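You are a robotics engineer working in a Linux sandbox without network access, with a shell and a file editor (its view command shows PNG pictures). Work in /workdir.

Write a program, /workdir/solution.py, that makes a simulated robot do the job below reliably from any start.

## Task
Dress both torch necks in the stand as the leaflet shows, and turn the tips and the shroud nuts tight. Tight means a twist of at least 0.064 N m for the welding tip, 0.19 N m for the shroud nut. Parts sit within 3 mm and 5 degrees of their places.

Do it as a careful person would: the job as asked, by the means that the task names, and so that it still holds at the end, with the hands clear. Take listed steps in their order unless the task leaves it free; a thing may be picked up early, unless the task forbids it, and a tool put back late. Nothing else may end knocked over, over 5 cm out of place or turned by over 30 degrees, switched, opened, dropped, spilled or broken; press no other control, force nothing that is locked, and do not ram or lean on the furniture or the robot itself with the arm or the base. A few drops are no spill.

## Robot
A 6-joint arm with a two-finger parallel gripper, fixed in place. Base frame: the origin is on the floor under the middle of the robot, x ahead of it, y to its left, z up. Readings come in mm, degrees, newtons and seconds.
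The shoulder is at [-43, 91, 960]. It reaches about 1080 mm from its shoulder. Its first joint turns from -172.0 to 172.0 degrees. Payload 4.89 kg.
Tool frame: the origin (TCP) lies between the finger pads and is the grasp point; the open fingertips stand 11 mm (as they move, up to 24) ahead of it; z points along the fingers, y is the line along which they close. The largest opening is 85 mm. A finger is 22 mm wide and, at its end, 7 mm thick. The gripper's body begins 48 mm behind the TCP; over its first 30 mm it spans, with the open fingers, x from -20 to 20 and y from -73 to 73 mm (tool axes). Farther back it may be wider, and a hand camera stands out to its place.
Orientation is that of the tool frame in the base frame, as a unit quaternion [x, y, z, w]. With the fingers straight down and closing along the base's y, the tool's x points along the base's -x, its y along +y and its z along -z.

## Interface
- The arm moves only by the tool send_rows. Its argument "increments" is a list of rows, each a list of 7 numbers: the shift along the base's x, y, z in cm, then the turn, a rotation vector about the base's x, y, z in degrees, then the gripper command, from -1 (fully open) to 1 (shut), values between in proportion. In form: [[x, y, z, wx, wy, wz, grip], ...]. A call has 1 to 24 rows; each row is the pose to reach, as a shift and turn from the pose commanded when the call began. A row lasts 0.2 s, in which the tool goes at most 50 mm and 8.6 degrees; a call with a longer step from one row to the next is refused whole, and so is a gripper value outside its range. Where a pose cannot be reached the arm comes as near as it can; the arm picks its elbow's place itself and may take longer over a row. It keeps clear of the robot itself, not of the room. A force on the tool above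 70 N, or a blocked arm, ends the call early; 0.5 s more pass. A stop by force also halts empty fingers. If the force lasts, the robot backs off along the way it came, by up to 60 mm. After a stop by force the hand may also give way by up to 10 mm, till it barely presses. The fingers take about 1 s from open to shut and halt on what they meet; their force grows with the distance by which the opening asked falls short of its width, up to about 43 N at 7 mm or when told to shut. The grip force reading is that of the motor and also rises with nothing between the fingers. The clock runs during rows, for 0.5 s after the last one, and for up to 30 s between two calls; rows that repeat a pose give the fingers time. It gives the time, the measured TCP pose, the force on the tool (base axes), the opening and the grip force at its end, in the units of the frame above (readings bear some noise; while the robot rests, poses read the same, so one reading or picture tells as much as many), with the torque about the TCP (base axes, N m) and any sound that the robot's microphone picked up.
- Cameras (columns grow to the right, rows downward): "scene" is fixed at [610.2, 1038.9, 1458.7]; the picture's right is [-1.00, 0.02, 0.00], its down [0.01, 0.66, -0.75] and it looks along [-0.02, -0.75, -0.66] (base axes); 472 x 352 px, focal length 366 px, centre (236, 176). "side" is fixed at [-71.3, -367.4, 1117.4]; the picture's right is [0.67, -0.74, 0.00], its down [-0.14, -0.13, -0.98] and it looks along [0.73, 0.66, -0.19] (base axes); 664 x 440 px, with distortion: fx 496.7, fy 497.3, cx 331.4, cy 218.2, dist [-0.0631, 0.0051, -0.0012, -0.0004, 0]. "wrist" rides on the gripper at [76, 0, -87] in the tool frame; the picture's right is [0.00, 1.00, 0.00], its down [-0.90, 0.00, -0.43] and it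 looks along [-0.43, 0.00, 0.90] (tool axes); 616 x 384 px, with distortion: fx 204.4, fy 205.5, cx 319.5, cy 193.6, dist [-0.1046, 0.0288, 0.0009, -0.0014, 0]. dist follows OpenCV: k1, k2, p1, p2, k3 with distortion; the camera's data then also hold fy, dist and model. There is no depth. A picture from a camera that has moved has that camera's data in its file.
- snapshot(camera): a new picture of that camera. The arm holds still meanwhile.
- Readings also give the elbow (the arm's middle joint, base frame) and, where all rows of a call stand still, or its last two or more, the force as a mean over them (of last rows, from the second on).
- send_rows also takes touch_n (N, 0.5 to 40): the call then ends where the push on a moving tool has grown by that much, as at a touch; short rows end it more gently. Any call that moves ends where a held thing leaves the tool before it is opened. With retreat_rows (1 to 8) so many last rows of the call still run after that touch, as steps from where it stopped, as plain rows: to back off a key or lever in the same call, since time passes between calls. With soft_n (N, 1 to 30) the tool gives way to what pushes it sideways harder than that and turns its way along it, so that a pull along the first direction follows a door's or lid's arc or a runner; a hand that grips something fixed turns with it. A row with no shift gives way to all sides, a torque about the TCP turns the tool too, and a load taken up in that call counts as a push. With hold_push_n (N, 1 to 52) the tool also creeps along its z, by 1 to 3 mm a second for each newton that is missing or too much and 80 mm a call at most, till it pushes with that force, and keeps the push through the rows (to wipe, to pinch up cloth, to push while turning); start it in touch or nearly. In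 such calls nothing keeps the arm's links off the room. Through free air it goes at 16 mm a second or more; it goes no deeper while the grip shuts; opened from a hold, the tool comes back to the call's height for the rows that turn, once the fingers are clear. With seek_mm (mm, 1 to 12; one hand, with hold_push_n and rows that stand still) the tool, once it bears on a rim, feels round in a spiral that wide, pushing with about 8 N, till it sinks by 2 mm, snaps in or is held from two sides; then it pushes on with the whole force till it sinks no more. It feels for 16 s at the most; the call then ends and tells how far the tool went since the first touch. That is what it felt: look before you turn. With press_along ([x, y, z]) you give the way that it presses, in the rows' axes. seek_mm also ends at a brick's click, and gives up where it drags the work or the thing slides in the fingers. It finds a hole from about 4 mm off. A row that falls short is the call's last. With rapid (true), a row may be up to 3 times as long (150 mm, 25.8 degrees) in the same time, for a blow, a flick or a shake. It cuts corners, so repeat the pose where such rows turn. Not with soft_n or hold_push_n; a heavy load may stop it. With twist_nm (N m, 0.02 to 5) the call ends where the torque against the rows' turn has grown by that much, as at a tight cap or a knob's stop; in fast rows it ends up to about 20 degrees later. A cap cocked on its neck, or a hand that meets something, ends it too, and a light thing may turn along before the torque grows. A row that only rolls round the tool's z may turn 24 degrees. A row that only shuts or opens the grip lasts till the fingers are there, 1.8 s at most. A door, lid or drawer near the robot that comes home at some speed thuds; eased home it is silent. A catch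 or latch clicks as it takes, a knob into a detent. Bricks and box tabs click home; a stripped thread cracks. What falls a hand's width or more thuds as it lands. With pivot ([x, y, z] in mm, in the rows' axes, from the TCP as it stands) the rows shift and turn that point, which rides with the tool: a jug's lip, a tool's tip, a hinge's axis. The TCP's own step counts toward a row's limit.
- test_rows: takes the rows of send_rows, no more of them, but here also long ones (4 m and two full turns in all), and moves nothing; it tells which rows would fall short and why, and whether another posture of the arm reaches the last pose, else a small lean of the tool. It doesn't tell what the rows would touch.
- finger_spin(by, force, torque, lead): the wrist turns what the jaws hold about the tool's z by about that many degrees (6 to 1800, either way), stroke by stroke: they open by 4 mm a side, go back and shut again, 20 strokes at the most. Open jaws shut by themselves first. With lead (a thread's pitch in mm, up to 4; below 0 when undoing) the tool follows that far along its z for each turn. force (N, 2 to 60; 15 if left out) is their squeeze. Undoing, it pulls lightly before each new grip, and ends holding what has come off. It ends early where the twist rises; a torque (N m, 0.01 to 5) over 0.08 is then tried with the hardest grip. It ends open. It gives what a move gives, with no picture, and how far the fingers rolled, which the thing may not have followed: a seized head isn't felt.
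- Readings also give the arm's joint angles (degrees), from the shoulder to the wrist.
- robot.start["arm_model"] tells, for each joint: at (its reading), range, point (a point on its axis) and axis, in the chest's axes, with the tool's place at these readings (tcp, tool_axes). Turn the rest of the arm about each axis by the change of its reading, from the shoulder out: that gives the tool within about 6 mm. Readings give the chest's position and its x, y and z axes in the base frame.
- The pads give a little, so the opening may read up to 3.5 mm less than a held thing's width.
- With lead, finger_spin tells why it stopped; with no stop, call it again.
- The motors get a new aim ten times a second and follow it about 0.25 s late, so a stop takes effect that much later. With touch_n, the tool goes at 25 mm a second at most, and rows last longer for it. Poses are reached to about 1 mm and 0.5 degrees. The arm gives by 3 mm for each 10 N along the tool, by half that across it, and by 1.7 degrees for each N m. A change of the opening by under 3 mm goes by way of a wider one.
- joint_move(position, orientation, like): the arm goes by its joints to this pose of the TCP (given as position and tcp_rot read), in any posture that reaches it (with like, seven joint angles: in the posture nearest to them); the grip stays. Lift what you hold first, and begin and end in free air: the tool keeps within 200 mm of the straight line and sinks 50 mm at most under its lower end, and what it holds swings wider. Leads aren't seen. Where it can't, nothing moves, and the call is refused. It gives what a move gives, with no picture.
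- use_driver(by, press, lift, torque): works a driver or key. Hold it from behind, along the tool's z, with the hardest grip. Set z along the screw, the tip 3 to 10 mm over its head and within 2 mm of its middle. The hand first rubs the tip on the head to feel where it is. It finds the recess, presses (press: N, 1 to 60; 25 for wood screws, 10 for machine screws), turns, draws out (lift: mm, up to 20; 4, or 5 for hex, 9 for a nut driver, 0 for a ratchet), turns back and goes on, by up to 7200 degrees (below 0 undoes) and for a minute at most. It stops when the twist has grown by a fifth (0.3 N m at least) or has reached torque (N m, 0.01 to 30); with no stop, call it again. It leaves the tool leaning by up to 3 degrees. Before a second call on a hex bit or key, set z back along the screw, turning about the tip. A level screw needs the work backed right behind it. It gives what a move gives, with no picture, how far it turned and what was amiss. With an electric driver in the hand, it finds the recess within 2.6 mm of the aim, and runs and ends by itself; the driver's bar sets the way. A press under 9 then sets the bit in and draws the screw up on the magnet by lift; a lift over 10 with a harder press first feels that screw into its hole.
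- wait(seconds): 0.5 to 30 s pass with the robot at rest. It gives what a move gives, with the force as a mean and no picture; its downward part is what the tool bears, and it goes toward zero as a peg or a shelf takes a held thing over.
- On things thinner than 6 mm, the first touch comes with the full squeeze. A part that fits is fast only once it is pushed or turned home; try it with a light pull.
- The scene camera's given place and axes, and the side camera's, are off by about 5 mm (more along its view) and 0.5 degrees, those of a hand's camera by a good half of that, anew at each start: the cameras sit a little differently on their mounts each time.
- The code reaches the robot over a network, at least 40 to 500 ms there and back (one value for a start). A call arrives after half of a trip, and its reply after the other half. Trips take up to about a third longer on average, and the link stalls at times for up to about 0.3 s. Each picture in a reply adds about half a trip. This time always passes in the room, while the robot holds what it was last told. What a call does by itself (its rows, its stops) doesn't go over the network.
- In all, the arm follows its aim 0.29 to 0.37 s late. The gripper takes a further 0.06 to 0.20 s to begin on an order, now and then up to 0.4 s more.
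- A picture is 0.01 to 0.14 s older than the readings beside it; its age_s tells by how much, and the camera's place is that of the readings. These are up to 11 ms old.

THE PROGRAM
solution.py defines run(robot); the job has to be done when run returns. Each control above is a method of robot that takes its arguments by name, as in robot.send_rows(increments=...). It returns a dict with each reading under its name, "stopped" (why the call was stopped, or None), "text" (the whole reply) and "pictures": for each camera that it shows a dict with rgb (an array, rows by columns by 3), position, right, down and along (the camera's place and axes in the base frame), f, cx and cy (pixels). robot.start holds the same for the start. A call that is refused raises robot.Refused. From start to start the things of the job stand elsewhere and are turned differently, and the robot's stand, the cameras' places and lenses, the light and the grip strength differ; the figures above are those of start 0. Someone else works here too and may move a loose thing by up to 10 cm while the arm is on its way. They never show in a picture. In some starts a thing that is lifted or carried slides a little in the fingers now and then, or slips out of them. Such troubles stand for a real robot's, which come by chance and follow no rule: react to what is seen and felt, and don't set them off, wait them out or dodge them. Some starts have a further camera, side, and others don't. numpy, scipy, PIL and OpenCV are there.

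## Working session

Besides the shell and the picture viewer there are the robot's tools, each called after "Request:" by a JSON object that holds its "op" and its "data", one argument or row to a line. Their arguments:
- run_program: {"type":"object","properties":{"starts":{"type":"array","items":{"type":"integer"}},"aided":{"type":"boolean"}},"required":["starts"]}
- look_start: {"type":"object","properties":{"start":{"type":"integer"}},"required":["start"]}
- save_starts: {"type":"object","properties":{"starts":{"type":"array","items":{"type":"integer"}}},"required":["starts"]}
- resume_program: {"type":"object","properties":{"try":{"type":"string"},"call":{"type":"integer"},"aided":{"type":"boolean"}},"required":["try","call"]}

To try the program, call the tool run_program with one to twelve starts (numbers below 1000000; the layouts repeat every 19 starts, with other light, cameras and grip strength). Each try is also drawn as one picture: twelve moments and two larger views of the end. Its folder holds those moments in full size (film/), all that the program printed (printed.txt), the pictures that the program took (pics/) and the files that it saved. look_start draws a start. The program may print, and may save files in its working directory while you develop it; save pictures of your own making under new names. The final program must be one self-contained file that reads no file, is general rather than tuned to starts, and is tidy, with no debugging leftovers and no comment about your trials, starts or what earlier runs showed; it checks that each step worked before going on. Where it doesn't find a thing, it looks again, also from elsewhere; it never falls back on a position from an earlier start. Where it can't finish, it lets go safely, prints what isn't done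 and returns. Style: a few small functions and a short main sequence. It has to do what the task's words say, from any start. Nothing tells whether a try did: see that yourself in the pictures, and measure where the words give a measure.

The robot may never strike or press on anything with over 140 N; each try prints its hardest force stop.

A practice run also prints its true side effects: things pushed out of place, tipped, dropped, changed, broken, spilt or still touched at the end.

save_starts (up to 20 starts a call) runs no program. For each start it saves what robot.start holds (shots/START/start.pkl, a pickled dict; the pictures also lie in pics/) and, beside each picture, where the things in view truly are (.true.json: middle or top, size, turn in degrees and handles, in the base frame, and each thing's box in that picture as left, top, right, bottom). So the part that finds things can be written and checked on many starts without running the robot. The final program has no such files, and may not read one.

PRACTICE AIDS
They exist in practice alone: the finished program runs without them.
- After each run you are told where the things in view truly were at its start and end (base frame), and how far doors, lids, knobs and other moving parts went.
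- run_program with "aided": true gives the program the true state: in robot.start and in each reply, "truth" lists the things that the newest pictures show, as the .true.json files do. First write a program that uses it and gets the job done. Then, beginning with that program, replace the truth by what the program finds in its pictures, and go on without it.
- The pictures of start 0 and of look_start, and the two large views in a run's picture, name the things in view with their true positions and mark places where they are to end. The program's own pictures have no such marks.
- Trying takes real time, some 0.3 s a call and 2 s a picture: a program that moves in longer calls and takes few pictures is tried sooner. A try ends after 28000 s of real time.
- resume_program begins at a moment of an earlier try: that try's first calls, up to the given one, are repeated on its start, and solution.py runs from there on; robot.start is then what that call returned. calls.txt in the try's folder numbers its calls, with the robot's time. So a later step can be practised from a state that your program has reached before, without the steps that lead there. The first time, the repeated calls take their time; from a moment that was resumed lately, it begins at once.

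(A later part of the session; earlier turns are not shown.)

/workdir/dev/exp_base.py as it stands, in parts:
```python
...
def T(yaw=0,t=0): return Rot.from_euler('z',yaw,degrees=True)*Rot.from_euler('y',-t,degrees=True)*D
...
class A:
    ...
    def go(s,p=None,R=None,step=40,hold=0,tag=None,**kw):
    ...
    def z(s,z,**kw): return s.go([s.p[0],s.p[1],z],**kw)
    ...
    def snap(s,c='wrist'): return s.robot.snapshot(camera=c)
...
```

```bash
cd /workdir; for d in $(ls -d runs/* | tail -2); do echo $d; grep -vE ' (shut|lift|open|jm|down|over|turn) ' $d/log.txt | sed 's/; the commanded pose now.*//' | cut -c1-260; grep ' turn ' $d/log.txt | awk 'NF>17' | cut -c1-260; head -1 $d/log.txt | cut -c1-20; tail -2 $d/log.txt | cut -c1-30;  tail -1 $d/calls.txt; done
```

```text
runs/010_start0
8693 in 27.2 [820.2, 240.0, 907.9] F [-0.5, -0.6, 1.7] M [-0.01, 0.01, 0.01] w 11.8 42.6 j6 7.9 stopped in row 8: the force on the tool changed by as much as was asked
8736 spin {'by': 1200, 'force': 15, 'torque': 0.05, 'lead': 1.25} 91.5 [819.8, 240.0, 904.3] F [-0.11, -0.07, 0.03] M [0.01, 0.01, 0.03] w 18.8 0.0 j6 148.2 fingers rolled: 1040.0|strokes: 7
[([820.0, 240.0, 891.0], 40.0, 0, [870.0, 911.0]), ([760.0, 0.0, 802.0], -10.0, 0, [781.0, 822.0])]
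8765 spin {'by': 600, 'force': 15, 'torque': 0.05, 'lead': 1.25} 136.9 [820.4, 240.1, 902.8] F [-0.02, 0.13, -0.05] M [-0.01, 0.01, -0.01] w 18.8 0.0 j6 -5.1 fingers rolled: 382.0|strokes: 5|stopped: the twist at the wrist rose to the torque asked for
[([820.0, 240.0, 890.0], 12.0, 0, [869.0, 910.0]), ([760.0, 0.0, 802.0], -10.0, 0, [781.0, 822.0])]
  CURVE -0.5 (np.float64(-0.008), np.float64(0.026)) 12.2 
  CURVE 4.8 (np.float64(0.02), np.float64(0.017)) 12.2 [(890.0, 3.0)]
  CURVE 9.2 (np.float64(0.118), np.float64(0.025)) 12.2 
  CURVE 13.9 (np.float64(0.33), np.float64(0.015)) 12.1 [(890.0, 0.0)]
  CURVE 19.2 (np.float64(0.278), np.float64(0.02)) 13.3 
  CURVE 24.2 (np.float64(0.22), np.float64(0.036)) 13.3 [(890.0, 0.0)]
  CURVE 29.1 (np.float64(0.178), np.float64(0.015)) 13.6 
  CURVE 34.3 (np.float64(0.112), np.float64(0.028)) 13.6 [(890.0, 0.0)]
  CURVE 39.3 (np.float64(0.056), np.float64(0.015)) 13.6 
  CURVE 44.4 (np.float64(0.016), np.float64(0.008)) 13.6 [(890.0, 0.0)]
  CURVE 49.5 (np.float64(-0.006), np.float64(0.023)) 13.6 
  CURVE 54.5 (np.float64(-0.096), np.float64(0.024)) 13.1 [(890.0, 0.0)]
  CURVE 59.8 (np.float64(-0.13), np.float64(0.014)) 13.0 
  CURVE 64.6 (np.float64(-0.096), np.float64(0.005)) 12.3 [(890.0, 0.0)]
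  CURVE 69.1 (np.float64(0.114), np.float64(0.019)) 12.1 
  CURVE 73.8 (np.float64(0.344), np.float64(0.012)) 12.4 [(890.0, 0.0)]
  CURVE 78.9 (np.float64(0.3), np.float64(0.023)) 12.7 
  CURVE 84.2 (np.float64(0.228), np.float64(0.019)) 13.5 [(890.0, 0.0)]
  CURVE 89.0 (np.float64(0.18), np.float64(0.026)) 13.5 
  CURVE 94.2 (np.float64(0.126), np.float64(0.027)) 13.5 [(890.0, 0.0)]
  CURVE 99.5 (np.float64(0.052), np.float64(0.022)) 13.5 
  CURVE 104.5 (np.float64(0.026), np.float64(0.016)) 13.5 [(890.0, 0.0)]
  CURVE 109.7 (np.float64(-0.044), np.float64(0.024)) 13.5 
  CURVE 114.7 (np.float64(-0.086), np.float64(0.014)) 13.2 [(890.0, 0.0)]
8770 turn 140.8 [820.4, 240.0, 902.8] F [-0.15, -0.38, 0.02] M [0.0, 0.03, 0.1] w 12.2 43.0 j6 -0.5 
8777 turn 148.3 [820.4, 240.0, 902.7] F [0.29, -0.46, -0.29] M [0.02, 0.01, 0.1] w 12.2 42.6 j6 4.8 
8786 turn 156.2 [820.4, 239.9, 902.7] F [0.16, -0.46, -0.01] M [0.0, 0.01, 0.23] w 12.2 42.7 j6 9.2 
8793 turn 163.8 [820.4, 239.9, 902.7] F [-0.04, -0.69, 0.21] M [0.0, 0.0, 0.36] w 12.1 42.7 j6 13.9 
8802 turn 171.6 [820.4, 239.8, 902.7] F [0.17, -0.42, -0.07] M [0.01, -0.02, 0.34] w 13.3 42.7 j6 19.2 
8810 turn 179.2 [820.4, 239.8, 902.7] F [0.02, -0.26, -0.17] M [0.01, -0.01, 0.32] w 13.3 43.0 j6 24.2 
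8820 turn 187.1 [820.3, 239.8, 902.7] F [-0.15, -0.46, 0.19] M [0.0, 0.01, 0.21] w 13.6 42.8 j6 29.1 
8828 turn 194.7 [820.3, 239.8, 902.7] F [-0.19, -0.59, -0.17] M [0.01, -0.02, 0.16] w 13.6 42.6 j6 34.3 
8839 turn 202.5 [820.2, 239.8, 902.7] F [0.16, -0.08, 0.28] M [-0.04, -0.01, 0.09] w 13.6 42.9 j6 39.3 
8848 turn 210.1 [820.2, 239.8, 902.7] F [0.04, -0.05, 0.1] M [-0.01, 0.02, 0.02] w 13.6 42.4 j6 44.4 
8859 turn 218.0 [820.2, 239.8, 902.6] F [0.14, -0.16, 0.32] M [0.0, -0.01, 0.04] w 13.6 43.2 j6 49.5 
8867 turn 225.5 [820.2, 239.8, 902.6] F [0.17, -0.23, 0.11] M [-0.03, -0.04, -0.06] w 13.1 42.5 j6 54.5 
8876 turn 233.4 [819.9, 240.1, 902.6] F [-1.58, -2.06, -0.1] M [-0.01, 0.04, -0.1] w 13.0 42.3 j6 59.8 
8884 turn 241.0 [820.2, 239.8, 902.6] F [-2.68, -1.54, 0.37] M [0.01, 0.07, -0.11] w 12.3 42.5 j6 64.6 
8895 turn 248.9 [820.2, 239.5, 902.6] F [0.4, -1.59, 0.27] M [0.0, -0.01, 0.19] w 12.1 42.8 j6 69.1 
8904 turn 256.5 [820.0, 239.8, 902.6] F [-0.34, -2.99, 0.28] M [-0.05, 0.0, 0.37] w 12.4 42.4 j6 73.8 
8912 turn 264.4 [820.1, 240.3, 902.5] F [0.17, 0.12, 0.03] M [0.06, -0.01, 0.33] w 12.7 42.8 j6 78.9 
8920 turn 272.1 [820.1, 240.2, 902.5] F [0.05, 0.27, 0.07] M [0.01, 0.01, 0.25] w 13.5 42.9 j6 84.2 
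8929 turn 280.0 [820.1, 240.2, 902.5] F [0.33, 0.18, -0.16] M [0.02, 0.01, 0.22] w 13.5 42.7 j6 89.0 
8936 turn 287.6 [820.1, 240.2, 902.5] F [-0.2, 0.07, 0.11] M [-0.02, 0.02, 0.14] w 13.5 42.9 j6 94.2 
8945 turn 295.4 [820.1, 240.3, 902.5] F [0.42, -0.1, -0.04] M [-0.01, 0.0, 0.11] w 13.5 42.2 j6 99.5 
8952 turn 303.1 [820.1, 240.3, 902.4] F [0.09, -0.08, -0.1] M [0.01, -0.01, 0.09] w 13.5 42.8 j6 104.5 
8961 turn 311.0 [820.3, 240.4, 902.5] F [-3.12, -0.24, -0.07] M [0.0, -0.05, 0.0] w 13.5 43.3 j6 109.7 
8968 turn 318.8 [820.4, 240.5, 902.5] F [-2.82, 0.26, 0.11] M [-0.03, 0.03, -0.06] w 13.2 42.2 j6 114.7 
8671 jm 6.4 [768.5, 
8968 turn 318.8 [820.4, 240.5,
  CURVE 114.7 (np.float64(-0.0
175 325.1 s snapshot
runs/010_start19
8691 in 27.4 [818.9, 240.1, 866.9] F [0.4, 0.1, 0.5] M [-0.03, -0.03, 0.01] w 21.9 32.3 j6 7.9 
8721 in 57.9 [819.3, 239.7, 893.3] F [-0.5, -0.2, -0.7] M [-0.02, -0.03, -0.03] w 28.4 31.7 j6 7.8 
8753 in 90.6 [820.7, 240.5, 865.5] F [-0.3, -0.2, -0.7] M [-0.02, 0.02, 0.01] w 40.5 31.6 j6 7.9 
[([820.0, 241.0, 849.0], -173.0, 0, [842.0, 857.0]), ([867.0, -111.0, 748.0], -176.0, 0, [740.0, 755.0])]
8782 spin {'by': 360, 'force': 15, 'torque': 0.07} 123.2 [819.8, 240.1, 865.1] F [0.02, 0.13, -0.02] M [-0.01, -0.01, 0.01] w 60.7 0.0 j6 8.0 fingers rolled: 360.0|strokes: 4
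[([820.0, 240.0, 844.0], -172.0, 0, [837.0, 852.0]), ([867.0, -111.0, 748.0], -176.0, 0, [740.0, 755.0])]
8822 spin {'by': 360, 'force': 15, 'torque': 0.07} 153.7 [820.0, 240.3, 864.7] F [0.12, -0.01, 0.03] M [-0.03, 0.0, -0.04] w 60.7 0.1 j6 32.4 fingers rolled: 162.0|strokes: 4|stopped: the twist at the wrist rose to the torque asked for
[([820.0, 240.0, 843.0], -17.0, 0, [836.0, 851.0]), ([867.0, -111.0, 748.0], -176.0, 0, [740.0, 755.0])]
  CURVE 37.1 (np.float64(-0.026), np.float64(0.029)) 40.5 
  CURVE 42.1 (np.float64(-0.018), np.float64(0.024)) 40.5 [(843.0, -26.0)]
  CURVE 47.3 (np.float64(-0.014), np.float64(0.034)) 40.5 
  CURVE 52.1 (np.float64(-0.004), np.float64(0.028)) 40.5 [(843.0, -36.0)]
  CURVE 57.1 (np.float64(0.032), np.float64(0.033)) 40.5 
  CURVE 62.1 (np.float64(0.008), np.float64(0.026)) 40.5 [(843.0, -45.0)]
  CURVE 67.2 (np.float64(0.046), np.float64(0.022)) 40.5 
  CURVE 72.0 (np.float64(0.016), np.float64(0.022)) 40.5 [(843.0, -55.0)]
  CURVE 77.0 (np.float64(0.044), np.float64(0.026)) 40.5 
  CURVE 81.7 (np.float64(0.05), np.float64(0.028)) 40.5 [(843.0, -64.0)]
  CURVE 87.0 (np.float64(0.016), np.float64(0.022)) 40.5 
  CURVE 92.0 (np.float64(0.018), np.float64(0.016)) 40.5 [(843.0, -75.0)]
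  CURVE 96.9 (np.float64(0.034), np.float64(0.019)) 40.5 
  CURVE 102.1 (np.float64(0.05), np.float64(0.03)) 40.5 [(843.0, -84.0)]
  CURVE 106.9 (np.float64(0.038), np.float64(0.026)) 40.5 
  CURVE 111.8 (np.float64(0.04), np.float64(0.014)) 40.5 [(843.0, -94.0)]
  CURVE 117.0 (np.float64(0.054), np.float64(0.027)) 40.5 
  CURVE 122.0 (np.float64(0.054), np.float64(0.043)) 40.5 [(843.0, -104.0)]
  CURVE 126.7 (np.float64(0.06), np.float64(0.011)) 40.5 
  CURVE 131.8 (np.float64(0.028), np.float64(0.032)) 40.5 [(843.0, -114.0)]
  CURVE 136.9 (np.float64(0.066), np.float64(0.016)) 40.5 
  CURVE 141.6 (np.float64(0.036), np.float64(0.034)) 40.5 [(843.0, -124.0)]
  CURVE 147.0 (np.float64(0.05), np.float64(0.029)) 40.5 
  CURVE 151.9 (np.float64(0.066), np.float64(0.026)) 40.5 [(843.0, -134.0)]
8829 turn 157.2 [820.0, 240.3, 864.8] F [-0.06, 0.25, 0.07] M [0.03, 0.03, 0.06] w 40.5 31.6 j6 37.1 
8841 turn 164.2 [819.9, 240.3, 864.8] F [-0.15, 0.11, -0.04] M [0.01, -0.02, 0.01] w 40.5 30.7 j6 42.1 
8855 turn 171.5 [819.9, 240.4, 864.7] F [-0.07, 0.66, -0.04] M [0.0, 0.01, -0.01] w 40.5 31.3 j6 47.3 
8866 turn 178.5 [819.9, 240.4, 864.7] F [0.02, 0.0, -0.13] M [0.01, -0.04, 0.03] w 40.5 31.1 j6 52.1 
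8883 turn 185.8 [819.9, 240.5, 864.7] F [-0.29, 0.15, 0.33] M [-0.04, -0.1, 0.09] w 40.5 30.9 j6 57.1 
8899 turn 192.8 [819.9, 240.5, 864.7] F [0.19, 0.31, 0.64] M [0.12, -0.04, 0.07] w 40.5 31.1 j6 62.1 
8917 turn 200.1 [819.9, 240.4, 864.7] F [-1.74, 1.89, 0.33] M [0.03, -0.05, 0.05] w 40.5 31.0 j6 67.2 
8933 turn 207.1 [820.0, 240.4, 864.7] F [-0.68, 0.61, 0.68] M [0.13, 0.02, 0.01] w 40.5 30.6 j6 72.0 
8952 turn 214.3 [820.0, 240.4, 864.7] F [-1.83, 2.41, 0.46] M [0.14, -0.06, 0.06] w 40.5 30.4 j6 77.0 
8970 turn 221.4 [820.1, 240.4, 864.7] F [-1.68, 2.61, 0.33] M [0.02, 0.15, 0.07] w 40.5 30.2 j6 81.7 
8991 turn 228.7 [820.1, 240.4, 864.7] F [-0.17, 0.81, 0.33] M [-0.06, -0.16, 0.04] w 40.5 31.0 j6 87.0 
9009 turn 235.8 [820.1, 240.4, 864.7] F [0.04, -0.52, 0.55] M [0.02, -0.08, 0.09] w 40.5 30.3 j6 92.0 
9030 turn 243.0 [820.1, 240.4, 864.7] F [0.3, 0.07, 0.6] M [0.11, 0.04, 0.04] w 40.5 30.4 j6 96.9 
9048 turn 250.0 [820.1, 240.4, 864.7] F [-0.37, -0.22, 0.21] M [0.1, 0.12, 0.1] w 40.5 30.4 j6 102.1 
9068 turn 257.3 [820.1, 240.3, 864.7] F [0.13, -0.11, 0.7] M [-0.14, 0.09, 0.06] w 40.5 30.8 j6 106.9 
9085 turn 264.3 [820.1, 240.3, 864.7] F [-0.07, -0.05, 0.39] M [0.03, 0.09, 0.04] w 40.5 30.8 j6 111.8 
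9102 turn 271.5 [820.1, 240.3, 864.7] F [-0.45, -0.38, 2.35] M [0.19, 0.01, 0.11] w 40.5 30.7 j6 117.0 
9123 turn 278.6 [820.1, 240.3, 864.7] F [0.35, 0.07, 0.97] M [0.19, 0.11, 0.06] w 40.5 30.3 j6 122.0 
9146 turn 285.8 [820.1, 240.3, 864.7] F [2.65, 1.2, 1.85] M [-0.03, 0.08, 0.12] w 40.5 30.7 j6 126.7 
9168 turn 292.8 [820.2, 240.3, 864.7] F [0.42, 0.1, 0.59] M [0.18, 0.15, 0.03] w 40.5 30.7 j6 131.8 
9191 turn 300.1 [820.2, 240.3, 864.7] F [0.08, -0.18, 0.42] M [0.01, 0.04, 0.05] w 40.5 30.9 j6 136.9 
9211 turn 307.1 [820.2, 240.2, 864.7] F [0.17, -0.1, 0.27] M [-0.06, 0.01, 0.08] w 40.5 30.4 j6 141.6 
9235 turn 314.3 [820.2, 240.2, 864.7] F [1.25, -2.2, 0.27] M [-0.15, -0.06, 0.08] w 40.5 30.3 j6 147.0 
9254 turn 321.6 [820.2, 240.2, 864.7] F [1.92, -2.95, 0.02] M [-0.11, -0.02, 0.11] w 40.5 31.2 j6 151.9 
8669 jm 5.5 [702.7, 
9254 turn 321.6 [820.2, 240.2,
  CURVE 151.9 (np.float64(0.06
207 327.4 s snapshot
```

```bash
cd /workdir
cat dev/exp_base.py > solution.py; cat >> solution.py <<'E'
import json
def run(robot):
    a=A(robot); a.z(1100)
    T_={}
    az=list(range(-70,51,20))
    az0=np.degrees(np.arctan2(a.p[1],a.p[0]-60))
    mid=np.radians((az0-70)/2); a.go([60+600*np.cos(mid),600*np.sin(mid),1100],T(np.degrees(mid)+45))
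    for d in az:
        a.go([60+740*np.cos(np.radians(d)),740*np.sin(np.radians(d)),1080],T(d+90),hold=2)
        for t in a.snap()['truth']: T_[str(t['centre'])]=t
    json.dump(list(T_.values()),open('truth.json','w'))
E
```

```text
(no output)
```

Request:
{"op": "run_program", "data": {
  "starts": [20,21,22,23,24,25,26,30,32,33,36,37],
  "aided": true
}}

```text
start 20: the program ran to its end; ended at 25 s after 16 calls; force stops 0; side effects: none; picture: runs/011_start20/film.png
truly, at the start (base frame, mm): insulator ring middle [628.0, 290.0, 747.0], turned 137.0 degrees; gas diffuser middle [833.0, 330.0, 750.0], turned -179.0 degrees; spatter guard middle [544.0, 357.0, 747.0], turned -47.0 degrees; gas shroud middle [781.0, 280.0, 776.0], turned 46.0 degrees; insulator ring middle [634.0, 376.0, 747.0], turned -80.0 degrees; gas diffuser middle [818.0, 383.0, 750.0], turned -59.0 degrees; spatter guard middle [475.0, 436.0, 747.0], turned -62.0 degrees; gas shroud middle [804.0, 148.0, 776.0], turned 66.0 degrees; welding tip middle [823.0, -41.0, 802.0], turned 16.0 degrees; shroud nut middle [629.0, -112.0, 748.0], turned -56.0 degrees; welding tip middle [836.0, -84.0, 802.0], turned 16.0 degrees; shroud nut middle [780.0, -168.0, 748.0], turned -51.0 degrees
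truly, at the end (base frame, mm): insulator ring middle [628.0, 290.0, 747.0], turned 137.0 degrees; gas diffuser middle [833.0, 330.0, 750.0], turned -179.0 degrees; spatter guard middle [544.0, 357.0, 747.0], turned -47.0 degrees; gas shroud middle [781.0, 280.0, 776.0], turned 46.0 degrees; insulator ring middle [634.0, 376.0, 747.0], turned -80.0 degrees; gas diffuser middle [818.0, 383.0, 750.0], turned -59.0 degrees; spatter guard middle [475.0, 436.0, 747.0], turned -62.0 degrees; gas shroud middle [804.0, 148.0, 776.0], turned 66.0 degrees; welding tip middle [823.0, -41.0, 802.0], turned 16.0 degrees; shroud nut middle [629.0, -112.0, 748.0], turned -56.0 degrees; welding tip middle [836.0, -84.0, 802.0], turned 16.0 degrees; shroud nut middle [780.0, -168.0, 748.0], turned -51.0 degrees

start 21: the program ran to its end; ended at 26 s after 16 calls; force stops 0; side effects: none; picture: runs/011_start21/film.png
truly, at the start (base frame, mm): neck liner middle [712.0, 184.0, 772.0], turned -88.0 degrees; insulator ring middle [502.0, 624.0, 747.0], turned 33.0 degrees; gas diffuser middle [823.0, 322.0, 750.0], turned 72.0 degrees; spatter guard middle [545.0, 354.0, 747.0], turned -63.0 degrees; gas shroud middle [630.0, 154.0, 776.0], turned 93.0 degrees; neck liner middle [713.0, 139.0, 772.0], turned -88.0 degrees; insulator ring middle [636.0, 569.0, 747.0], turned 140.0 degrees; gas diffuser middle [493.0, 379.0, 750.0], turned 27.0 degrees; spatter guard middle [792.0, 617.0, 747.0], turned 2.0 degrees; gas shroud middle [785.0, 43.0, 776.0], turned -113.0 degrees; welding tip middle [715.0, 94.0, 802.0], turned 2.0 degrees; shroud nut middle [771.0, 265.0, 748.0], turned -88.0 degrees; welding tip middle [717.0, 49.0, 802.0], turned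 2.0 degrees; shroud nut middle [527.0, 228.0, 748.0], turned -137.0 degrees; tip holder middle [714.0, 116.0, 764.0], turned -88.0 degrees
truly, at the end (base frame, mm): neck liner middle [712.0, 184.0, 772.0], turned -88.0 degrees; insulator ring middle [502.0, 624.0, 747.0], turned 33.0 degrees; gas diffuser middle [823.0, 322.0, 750.0], turned 72.0 degrees; spatter guard middle [545.0, 354.0, 747.0], turned -63.0 degrees; gas shroud middle [630.0, 154.0, 776.0], turned 93.0 degrees; neck liner middle [713.0, 139.0, 772.0], turned -88.0 degrees; insulator ring middle [636.0, 569.0, 747.0], turned 140.0 degrees; gas diffuser middle [493.0, 379.0, 750.0], turned 27.0 degrees; spatter guard middle [792.0, 617.0, 747.0], turned 2.0 degrees; gas shroud middle [785.0, 43.0, 776.0], turned -113.0 degrees; welding tip middle [715.0, 94.0, 802.0], turned 2.0 degrees; shroud nut middle [771.0, 265.0, 748.0], turned -88.0 degrees; welding tip middle [717.0, 49.0, 802.0], turned 2.0 degrees; shroud nut middle [527.0, 228.0, 748.0], turned -137.0 degrees

start 22: the program ran to its end; ended at 29 s after 16 calls; force stops 0; side effects: none; picture: runs/011_start22/film.png
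truly, at the start (base frame, mm): insulator ring middle [761.0, 346.0, 747.0], turned -62.0 degrees; gas diffuser middle [634.0, 481.0, 750.0], turned 159.0 degrees; spatter guard middle [678.0, 297.0, 747.0], turned -119.0 degrees; gas shroud middle [720.0, -4.0, 776.0], turned 5.0 degrees; insulator ring middle [958.0, 488.0, 747.0], turned 99.0 degrees; gas diffuser middle [688.0, 193.0, 750.0], turned -48.0 degrees; spatter guard middle [904.0, 282.0, 747.0], turned 45.0 degrees; gas shroud middle [569.0, 2.0, 776.0], turned 8.0 degrees; welding tip middle [935.0, -54.0, 802.0], turned -4.0 degrees; shroud nut middle [814.0, -184.0, 748.0], turned -178.0 degrees; welding tip middle [932.0, -99.0, 802.0], turned -4.0 degrees; shroud nut middle [887.0, -255.0, 748.0], turned -17.0 degrees
truly, at the end (base frame, mm): insulator ring middle [761.0, 346.0, 747.0], turned -62.0 degrees; gas diffuser middle [634.0, 481.0, 750.0], turned 159.0 degrees; spatter guard middle [678.0, 297.0, 747.0], turned -119.0 degrees; gas shroud middle [720.0, -4.0, 776.0], turned 5.0 degrees; insulator ring middle [958.0, 488.0, 747.0], turned 99.0 degrees; gas diffuser middle [688.0, 193.0, 750.0], turned -48.0 degrees; spatter guard middle [904.0, 282.0, 747.0], turned 45.0 degrees; gas shroud middle [569.0, 2.0, 776.0], turned 8.0 degrees; welding tip middle [935.0, -54.0, 802.0], turned -4.0 degrees; shroud nut middle [814.0, -184.0, 748.0], turned -178.0 degrees; welding tip middle [932.0, -99.0, 802.0], turned -4.0 degrees; shroud nut middle [887.0, -255.0, 748.0], turned -17.0 degrees

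start 23: the program ran to its end; ended at 24 s after 16 calls; force stops 0; side effects: none; picture: runs/011_start23/film.png
truly, at the start (base frame, mm): neck liner middle [839.0, 235.0, 772.0], turned -107.0 degrees; insulator ring middle [623.0, 449.0, 747.0], turned -6.0 degrees; gas diffuser middle [762.0, 702.0, 750.0], turned -89.0 degrees; spatter guard middle [760.0, 623.0, 747.0], turned 5.0 degrees; gas shroud middle [531.0, 76.0, 776.0], turned -42.0 degrees; neck liner middle [826.0, 192.0, 772.0], turned -107.0 degrees; insulator ring middle [525.0, 532.0, 747.0], turned 108.0 degrees; gas diffuser middle [751.0, 552.0, 750.0], turned -110.0 degrees; spatter guard middle [564.0, 604.0, 747.0], turned -112.0 degrees; gas shroud middle [638.0, -4.0, 776.0], turned 81.0 degrees; welding tip middle [813.0, 149.0, 802.0], turned -17.0 degrees; shroud nut middle [660.0, 248.0, 748.0], turned -114.0 degrees; welding tip middle [800.0, 106.0, 802.0], turned -17.0 degrees; shroud nut middle [807.0, 18.0, 748.0], turned 131.0 degrees
truly, at the end (base frame, mm): neck liner middle [839.0, 235.0, 772.0], turned -107.0 degrees; insulator ring middle [623.0, 449.0, 747.0], turned -6.0 degrees; gas diffuser middle [762.0, 702.0, 750.0], turned -89.0 degrees; spatter guard middle [760.0, 623.0, 747.0], turned 5.0 degrees; gas shroud middle [531.0, 76.0, 776.0], turned -42.0 degrees; neck liner middle [826.0, 192.0, 772.0], turned -107.0 degrees; insulator ring middle [525.0, 532.0, 747.0], turned 108.0 degrees; gas diffuser middle [751.0, 552.0, 750.0], turned -110.0 degrees; spatter guard middle [564.0, 604.0, 747.0], turned -112.0 degrees; gas shroud middle [638.0, -4.0, 776.0], turned 81.0 degrees; welding tip middle [813.0, 149.0, 802.0], turned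 -17.0 degrees; shroud nut middle [660.0, 248.0, 748.0], turned -114.0 degrees; welding tip middle [800.0, 106.0, 802.0], turned -17.0 degrees; shroud nut middle [807.0, 18.0, 748.0], turned 131.0 degrees

start 24: the program ran to its end; ended at 22 s after 16 calls; force stops 0; side effects: none; picture: runs/011_start24/film.png
truly, at the start (base frame, mm): neck liner middle [884.0, 91.0, 772.0], turned -100.0 degrees; insulator ring middle [749.0, 578.0, 747.0], turned 63.0 degrees; gas diffuser middle [614.0, 374.0, 750.0], turned -20.0 degrees; spatter guard middle [641.0, 258.0, 747.0], turned 52.0 degrees; gas shroud middle [745.0, -180.0, 776.0], turned 117.0 degrees; neck liner middle [875.0, 46.0, 772.0], turned -100.0 degrees; insulator ring middle [694.0, 520.0, 747.0], turned -77.0 degrees; gas diffuser middle [736.0, 527.0, 750.0], turned -103.0 degrees; spatter guard middle [780.0, 486.0, 747.0], turned -20.0 degrees; gas shroud middle [761.0, -68.0, 776.0], turned 72.0 degrees; welding tip middle [867.0, 2.0, 802.0], turned -10.0 degrees; shroud nut middle [681.0, 75.0, 748.0], turned -90.0 degrees; welding tip middle [859.0, -42.0, 802.0], turned -10.0 degrees; shroud nut middle [631.0, 188.0, 748.0], turned -165.0 degrees
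truly, at the end (base frame, mm): neck liner middle [884.0, 91.0, 772.0], turned -100.0 degrees; insulator ring middle [749.0, 578.0, 747.0], turned 63.0 degrees; gas diffuser middle [614.0, 374.0, 750.0], turned -20.0 degrees; spatter guard middle [641.0, 258.0, 747.0], turned 52.0 degrees; gas shroud middle [745.0, -180.0, 776.0], turned 117.0 degrees; neck liner middle [875.0, 46.0, 772.0], turned -100.0 degrees; insulator ring middle [694.0, 520.0, 747.0], turned -77.0 degrees; gas diffuser middle [736.0, 527.0, 750.0], turned -103.0 degrees; spatter guard middle [780.0, 486.0, 747.0], turned -20.0 degrees; gas shroud middle [761.0, -68.0, 776.0], turned 72.0 degrees; welding tip middle [867.0, 2.0, 802.0], turned -10.0 degrees; shroud nut middle [681.0, 75.0, 748.0], turned -90.0 degrees; welding tip middle [859.0, -42.0, 802.0], turned -10.0 degrees; shroud nut middle [631.0, 188.0, 748.0], turned -165.0 degrees

start 25: the program ran to its end; ended at 28 s after 16 calls; force stops 0; side effects: none; picture: runs/011_start25/film.png
truly, at the start (base frame, mm): neck liner middle [817.0, 127.0, 772.0], turned -98.0 degrees; insulator ring middle [755.0, 402.0, 747.0], turned -114.0 degrees; gas diffuser middle [547.0, 274.0, 750.0], turned -152.0 degrees; spatter guard middle [598.0, 244.0, 747.0], turned 41.0 degrees; gas shroud middle [610.0, -153.0, 776.0], turned -51.0 degrees; neck liner middle [811.0, 82.0, 772.0], turned -98.0 degrees; insulator ring middle [756.0, 473.0, 747.0], turned -69.0 degrees; gas diffuser middle [582.0, 533.0, 750.0], turned 38.0 degrees; spatter guard middle [539.0, 410.0, 747.0], turned -175.0 degrees; gas shroud middle [626.0, -1.0, 776.0], turned 52.0 degrees; welding tip middle [804.0, 38.0, 802.0], turned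 -8.0 degrees; shroud nut middle [917.0, -52.0, 748.0], turned 73.0 degrees; welding tip middle [798.0, -7.0, 802.0], turned -8.0 degrees; shroud nut middle [786.0, 331.0, 748.0], turned -116.0 degrees
truly, at the end (base frame, mm): neck liner middle [817.0, 127.0, 772.0], turned -98.0 degrees; insulator ring middle [755.0, 402.0, 747.0], turned -114.0 degrees; gas diffuser middle [547.0, 274.0, 750.0], turned -152.0 degrees; spatter guard middle [598.0, 244.0, 747.0], turned 41.0 degrees; gas shroud middle [610.0, -153.0, 776.0], turned -51.0 degrees; neck liner middle [811.0, 82.0, 772.0], turned -98.0 degrees; insulator ring middle [756.0, 473.0, 747.0], turned -69.0 degrees; gas diffuser middle [582.0, 533.0, 750.0], turned 38.0 degrees; spatter guard middle [539.0, 410.0, 747.0], turned -175.0 degrees; gas shroud middle [626.0, -1.0, 776.0], turned 52.0 degrees; welding tip middle [804.0, 38.0, 802.0], turned -8.0 degrees; shroud nut middle [917.0, -52.0, 748.0], turned 73.0 degrees; welding tip middle [798.0, -7.0, 802.0], turned -8.0 degrees; shroud nut middle [786.0, 331.0, 748.0], turned -116.0 degrees

start 26: the program ran to its end; ended at 24 s after 16 calls; force stops 0; side effects: none; picture: runs/011_start26/film.png
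truly, at the start (base frame, mm): insulator ring middle [520.0, 612.0, 747.0], turned 175.0 degrees; gas diffuser middle [843.0, 330.0, 750.0], turned -107.0 degrees; spatter guard middle [702.0, 703.0, 747.0], turned -4.0 degrees; gas shroud middle [889.0, 245.0, 776.0], turned 6.0 degrees; insulator ring middle [555.0, 383.0, 747.0], turned -76.0 degrees; gas diffuser middle [903.0, 374.0, 750.0], turned -66.0 degrees; spatter guard middle [691.0, 467.0, 747.0], turned 59.0 degrees; gas shroud middle [771.0, 177.0, 776.0], turned 160.0 degrees; welding tip middle [808.0, 15.0, 802.0], turned -32.0 degrees; shroud nut middle [504.0, 46.0, 748.0], turned 52.0 degrees; welding tip middle [785.0, -24.0, 802.0], turned -32.0 degrees; shroud nut middle [628.0, 316.0, 748.0], turned 100.0 degrees; tip holder middle [820.0, 34.0, 764.0], turned -122.0 degrees
truly, at the end (base frame, mm): insulator ring middle [520.0, 612.0, 747.0], turned 175.0 degrees; gas diffuser middle [843.0, 330.0, 750.0], turned -107.0 degrees; spatter guard middle [702.0, 703.0, 747.0], turned -4.0 degrees; gas shroud middle [889.0, 245.0, 776.0], turned 6.0 degrees; insulator ring middle [555.0, 383.0, 747.0], turned -76.0 degrees; gas diffuser middle [903.0, 374.0, 750.0], turned -66.0 degrees; spatter guard middle [691.0, 467.0, 747.0], turned 59.0 degrees; gas shroud middle [771.0, 177.0, 776.0], turned 160.0 degrees; welding tip middle [808.0, 15.0, 802.0], turned -32.0 degrees; shroud nut middle [504.0, 46.0, 748.0], turned 52.0 degrees; welding tip middle [785.0, -24.0, 802.0], turned -32.0 degrees; shroud nut middle [628.0, 316.0, 748.0], turned 100.0 degrees

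start 30: the program ran to its end; ended at 26 s after 16 calls; force stops 0; side effects: none; picture: runs/011_start30/film.png
truly, at the start (base frame, mm): neck liner middle [752.0, -418.0, 772.0], turned -113.0 degrees; insulator ring middle [1052.0, 41.0, 747.0], turned 54.0 degrees; gas diffuser middle [867.0, 60.0, 750.0], turned -21.0 degrees; spatter guard middle [788.0, -167.0, 747.0], turned -44.0 degrees; gas shroud middle [667.0, -398.0, 776.0], turned 137.0 degrees; neck liner middle [734.0, -460.0, 772.0], turned -113.0 degrees; insulator ring middle [913.0, -56.0, 747.0], turned 66.0 degrees; gas diffuser middle [739.0, -38.0, 750.0], turned -71.0 degrees; spatter guard middle [777.0, -116.0, 747.0], turned -121.0 degrees; gas shroud middle [608.0, -148.0, 776.0], turned 178.0 degrees; welding tip middle [717.0, -501.0, 802.0], turned -23.0 degrees; shroud nut middle [719.0, -646.0, 748.0], turned 99.0 degrees; welding tip middle [699.0, -543.0, 802.0], turned -23.0 degrees; shroud nut middle [525.0, -459.0, 748.0], turned 136.0 degrees
truly, at the end (base frame, mm): neck liner middle [752.0, -418.0, 772.0], turned -113.0 degrees; insulator ring middle [1052.0, 41.0, 747.0], turned 54.0 degrees; gas diffuser middle [867.0, 60.0, 750.0], turned -21.0 degrees; spatter guard middle [788.0, -167.0, 747.0], turned -44.0 degrees; gas shroud middle [667.0, -398.0, 776.0], turned 137.0 degrees; neck liner middle [734.0, -460.0, 772.0], turned -113.0 degrees; insulator ring middle [913.0, -56.0, 747.0], turned 66.0 degrees; gas diffuser middle [739.0, -38.0, 750.0], turned -71.0 degrees; spatter guard middle [777.0, -116.0, 747.0], turned -121.0 degrees; gas shroud middle [608.0, -148.0, 776.0], turned 178.0 degrees; welding tip middle [717.0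, -501.0, 802.0], turned -23.0 degrees; shroud nut middle [719.0, -646.0, 748.0], turned 99.0 degrees; welding tip middle [699.0, -543.0, 802.0], turned -23.0 degrees; shroud nut middle [525.0, -459.0, 748.0], turned 136.0 degrees

start 32: the program ran to its end; ended at 32 s after 16 calls; force stops 0; side effects: none; picture: runs/011_start32/film.png
truly, at the start (base frame, mm): neck liner middle [662.0, 47.0, 772.0], turned -103.0 degrees; insulator ring middle [562.0, 100.0, 747.0], turned 105.0 degrees; gas diffuser middle [656.0, 498.0, 750.0], turned -21.0 degrees; spatter guard middle [509.0, 491.0, 747.0], turned -142.0 degrees; gas shroud middle [758.0, -116.0, 776.0], turned -131.0 degrees; neck liner middle [651.0, 3.0, 772.0], turned -103.0 degrees; insulator ring middle [754.0, 243.0, 747.0], turned 127.0 degrees; gas diffuser middle [612.0, 417.0, 750.0], turned -143.0 degrees; spatter guard middle [565.0, 558.0, 747.0], turned 175.0 degrees; gas shroud middle [568.0, 274.0, 776.0], turned -157.0 degrees; welding tip middle [641.0, -41.0, 802.0], turned -13.0 degrees; shroud nut middle [766.0, 148.0, 748.0], turned 126.0 degrees; welding tip middle [631.0, -85.0, 802.0], turned -13.0 degrees; shroud nut middle [427.0, -17.0, 748.0], turned 19.0 degrees
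truly, at the end (base frame, mm): neck liner middle [662.0, 47.0, 772.0], turned -103.0 degrees; insulator ring middle [562.0, 100.0, 747.0], turned 105.0 degrees; gas diffuser middle [656.0, 498.0, 750.0], turned -21.0 degrees; spatter guard middle [509.0, 491.0, 747.0], turned -142.0 degrees; gas shroud middle [758.0, -116.0, 776.0], turned -131.0 degrees; neck liner middle [651.0, 3.0, 772.0], turned -103.0 degrees; insulator ring middle [754.0, 243.0, 747.0], turned 127.0 degrees; gas diffuser middle [612.0, 417.0, 750.0], turned -143.0 degrees; spatter guard middle [565.0, 558.0, 747.0], turned 175.0 degrees; gas shroud middle [568.0, 274.0, 776.0], turned -157.0 degrees; welding tip middle [641.0, -41.0, 802.0], turned -13.0 degrees; shroud nut middle [766.0, 148.0, 748.0], turned 126.0 degrees; welding tip middle [631.0, -85.0, 802.0], turned -13.0 degrees; shroud nut middle [427.0, -17.0, 748.0], turned 19.0 degrees

start 33: the program ran to its end; ended at 24 s after 16 calls; force stops 0; side effects: none; picture: runs/011_start33/film.png
truly, at the start (base frame, mm): neck liner middle [832.0, 212.0, 772.0], turned -91.0 degrees; insulator ring middle [892.0, 600.0, 747.0], turned -103.0 degrees; gas diffuser middle [682.0, 477.0, 750.0], turned 20.0 degrees; spatter guard middle [648.0, 622.0, 747.0], turned -88.0 degrees; gas shroud middle [734.0, 238.0, 776.0], turned -178.0 degrees; neck liner middle [831.0, 167.0, 772.0], turned -91.0 degrees; insulator ring middle [689.0, 397.0, 747.0], turned -21.0 degrees; gas diffuser middle [774.0, 588.0, 750.0], turned 76.0 degrees; spatter guard middle [844.0, 531.0, 747.0], turned -129.0 degrees; gas shroud middle [705.0, 152.0, 776.0], turned -175.0 degrees; welding tip middle [830.0, 122.0,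 802.0], turned -1.0 degrees; shroud nut middle [854.0, -25.0, 748.0], turned -37.0 degrees; welding tip middle [830.0, 77.0, 802.0], turned -1.0 degrees; shroud nut middle [608.0, -17.0, 748.0], turned 135.0 degrees
truly, at the end (base frame, mm): neck liner middle [832.0, 212.0, 772.0], turned -91.0 degrees; insulator ring middle [892.0, 600.0, 747.0], turned -103.0 degrees; gas diffuser middle [682.0, 477.0, 750.0], turned 20.0 degrees; spatter guard middle [648.0, 622.0, 747.0], turned -88.0 degrees; gas shroud middle [734.0, 238.0, 776.0], turned -178.0 degrees; neck liner middle [831.0, 167.0, 772.0], turned -91.0 degrees; insulator ring middle [689.0, 397.0, 747.0], turned -21.0 degrees; gas diffuser middle [774.0, 588.0, 750.0], turned 76.0 degrees; spatter guard middle [844.0, 531.0, 747.0], turned -129.0 degrees; gas shroud middle [705.0, 152.0, 776.0], turned -175.0 degrees; welding tip middle [830.0, 122.0, 802.0], turned -1.0 degrees; shroud nut middle [854.0, -25.0, 748.0], turned -37.0 degrees; welding tip middle [830.0, 77.0, 802.0], turned -1.0 degrees; shroud nut middle [608.0, -17.0, 748.0], turned 135.0 degrees

start 36: the program ran to its end; ended at 24 s after 16 calls; force stops 0; side effects: none; picture: runs/011_start36/film.png
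truly, at the start (base frame, mm): neck liner middle [672.0, -493.0, 772.0], turned -157.0 degrees; insulator ring middle [810.0, -204.0, 747.0], turned -70.0 degrees; gas diffuser middle [721.0, -269.0, 750.0], turned 164.0 degrees; spatter guard middle [1052.0, -164.0, 747.0], turned 158.0 degrees; gas shroud middle [546.0, -381.0, 776.0], turned -28.0 degrees; neck liner middle [630.0, -511.0, 772.0], turned -157.0 degrees; insulator ring middle [837.0, -462.0, 747.0], turned 55.0 degrees; gas diffuser middle [924.0, -231.0, 750.0], turned 1.0 degrees; spatter guard middle [943.0, -369.0, 747.0], turned -137.0 degrees; gas shroud middle [633.0, -281.0, 776.0], turned 114.0 degrees; welding tip middle [589.0, -528.0, 802.0], turned -67.0 degrees; shroud nut middle [459.0, -596.0, 748.0], turned -47.0 degrees; welding tip middle [547.0, -545.0, 802.0], turned -67.0 degrees; shroud nut middle [615.0, -650.0, 748.0], turned 140.0 degrees
truly, at the end (base frame, mm): neck liner middle [672.0, -493.0, 772.0], turned -157.0 degrees; insulator ring middle [810.0, -204.0, 747.0], turned -70.0 degrees; gas diffuser middle [721.0, -269.0, 750.0], turned 164.0 degrees; spatter guard middle [1052.0, -164.0, 747.0], turned 158.0 degrees; gas shroud middle [546.0, -381.0, 776.0], turned -28.0 degrees; neck liner middle [630.0, -511.0, 772.0], turned -157.0 degrees; insulator ring middle [837.0, -462.0, 747.0], turned 55.0 degrees; gas diffuser middle [924.0, -231.0, 750.0], turned 1.0 degrees; spatter guard middle [943.0, -369.0, 747.0], turned -137.0 degrees; gas shroud middle [633.0, -281.0, 776.0], turned 114.0 degrees; welding tip middle [589.0, -528.0, 802.0], turned -67.0 degrees; shroud nut middle [459.0, -596.0, 748.0], turned -47.0 degrees; welding tip middle [547.0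, -545.0, 802.0], turned -67.0 degrees; shroud nut middle [615.0, -650.0, 748.0], turned 140.0 degrees

start 37: the program ran to its end; ended at 31 s after 16 calls; force stops 0; side effects: none; picture: runs/011_start37/film.png
truly, at the start (base frame, mm): neck liner middle [766.0, 31.0, 772.0], turned -83.0 degrees; insulator ring middle [608.0, 295.0, 747.0], turned 53.0 degrees; gas diffuser middle [704.0, 485.0, 750.0], turned -103.0 degrees; spatter guard middle [618.0, 458.0, 747.0], turned 31.0 degrees; gas shroud middle [662.0, 83.0, 776.0], turned -93.0 degrees; neck liner middle [772.0, -14.0, 772.0], turned -83.0 degrees; insulator ring middle [552.0, 407.0, 747.0], turned 166.0 degrees; gas diffuser middle [748.0, 462.0, 750.0], turned -165.0 degrees; spatter guard middle [810.0, 87.0, 747.0], turned -52.0 degrees; gas shroud middle [695.0, -57.0, 776.0], turned 52.0 degrees; welding tip middle [778.0, -58.0, 802.0], turned 7.0 degrees; shroud nut middle [603.0, -100.0, 748.0], turned -173.0 degrees; welding tip middle [784.0, -103.0, 802.0], turned 7.0 degrees; shroud nut middle [553.0, -19.0, 748.0], turned 16.0 degrees
truly, at the end (base frame, mm): neck liner middle [766.0, 31.0, 772.0], turned -83.0 degrees; insulator ring middle [608.0, 295.0, 747.0], turned 53.0 degrees; gas diffuser middle [704.0, 485.0, 750.0], turned -103.0 degrees; spatter guard middle [618.0, 458.0, 747.0], turned 31.0 degrees; gas shroud middle [662.0, 83.0, 776.0], turned -93.0 degrees; neck liner middle [772.0, -14.0, 772.0], turned -83.0 degrees; insulator ring middle [552.0, 407.0, 747.0], turned 166.0 degrees; gas diffuser middle [748.0, 462.0, 750.0], turned -165.0 degrees; spatter guard middle [810.0, 87.0, 747.0], turned -52.0 degrees; gas shroud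 middle [695.0, -57.0, 776.0], turned 52.0 degrees; welding tip middle [778.0, -58.0, 802.0], turned 7.0 degrees; shroud nut middle [603.0, -100.0, 748.0], turned -173.0 degrees; welding tip middle [784.0, -103.0, 802.0], turned 7.0 degrees; shroud nut middle [553.0, -19.0, 748.0], turned 16.0 degrees
```

```bash
cd /workdir; ls runs | tail -13 | tr '\n' ' '; cat runs/011_start*/log.txt | cut -c1-200 | head
```

```text
010_start19 011_start20 011_start21 011_start22 011_start23 011_start24 011_start25 011_start26 011_start30 011_start32 011_start33 011_start36 011_start37 
```

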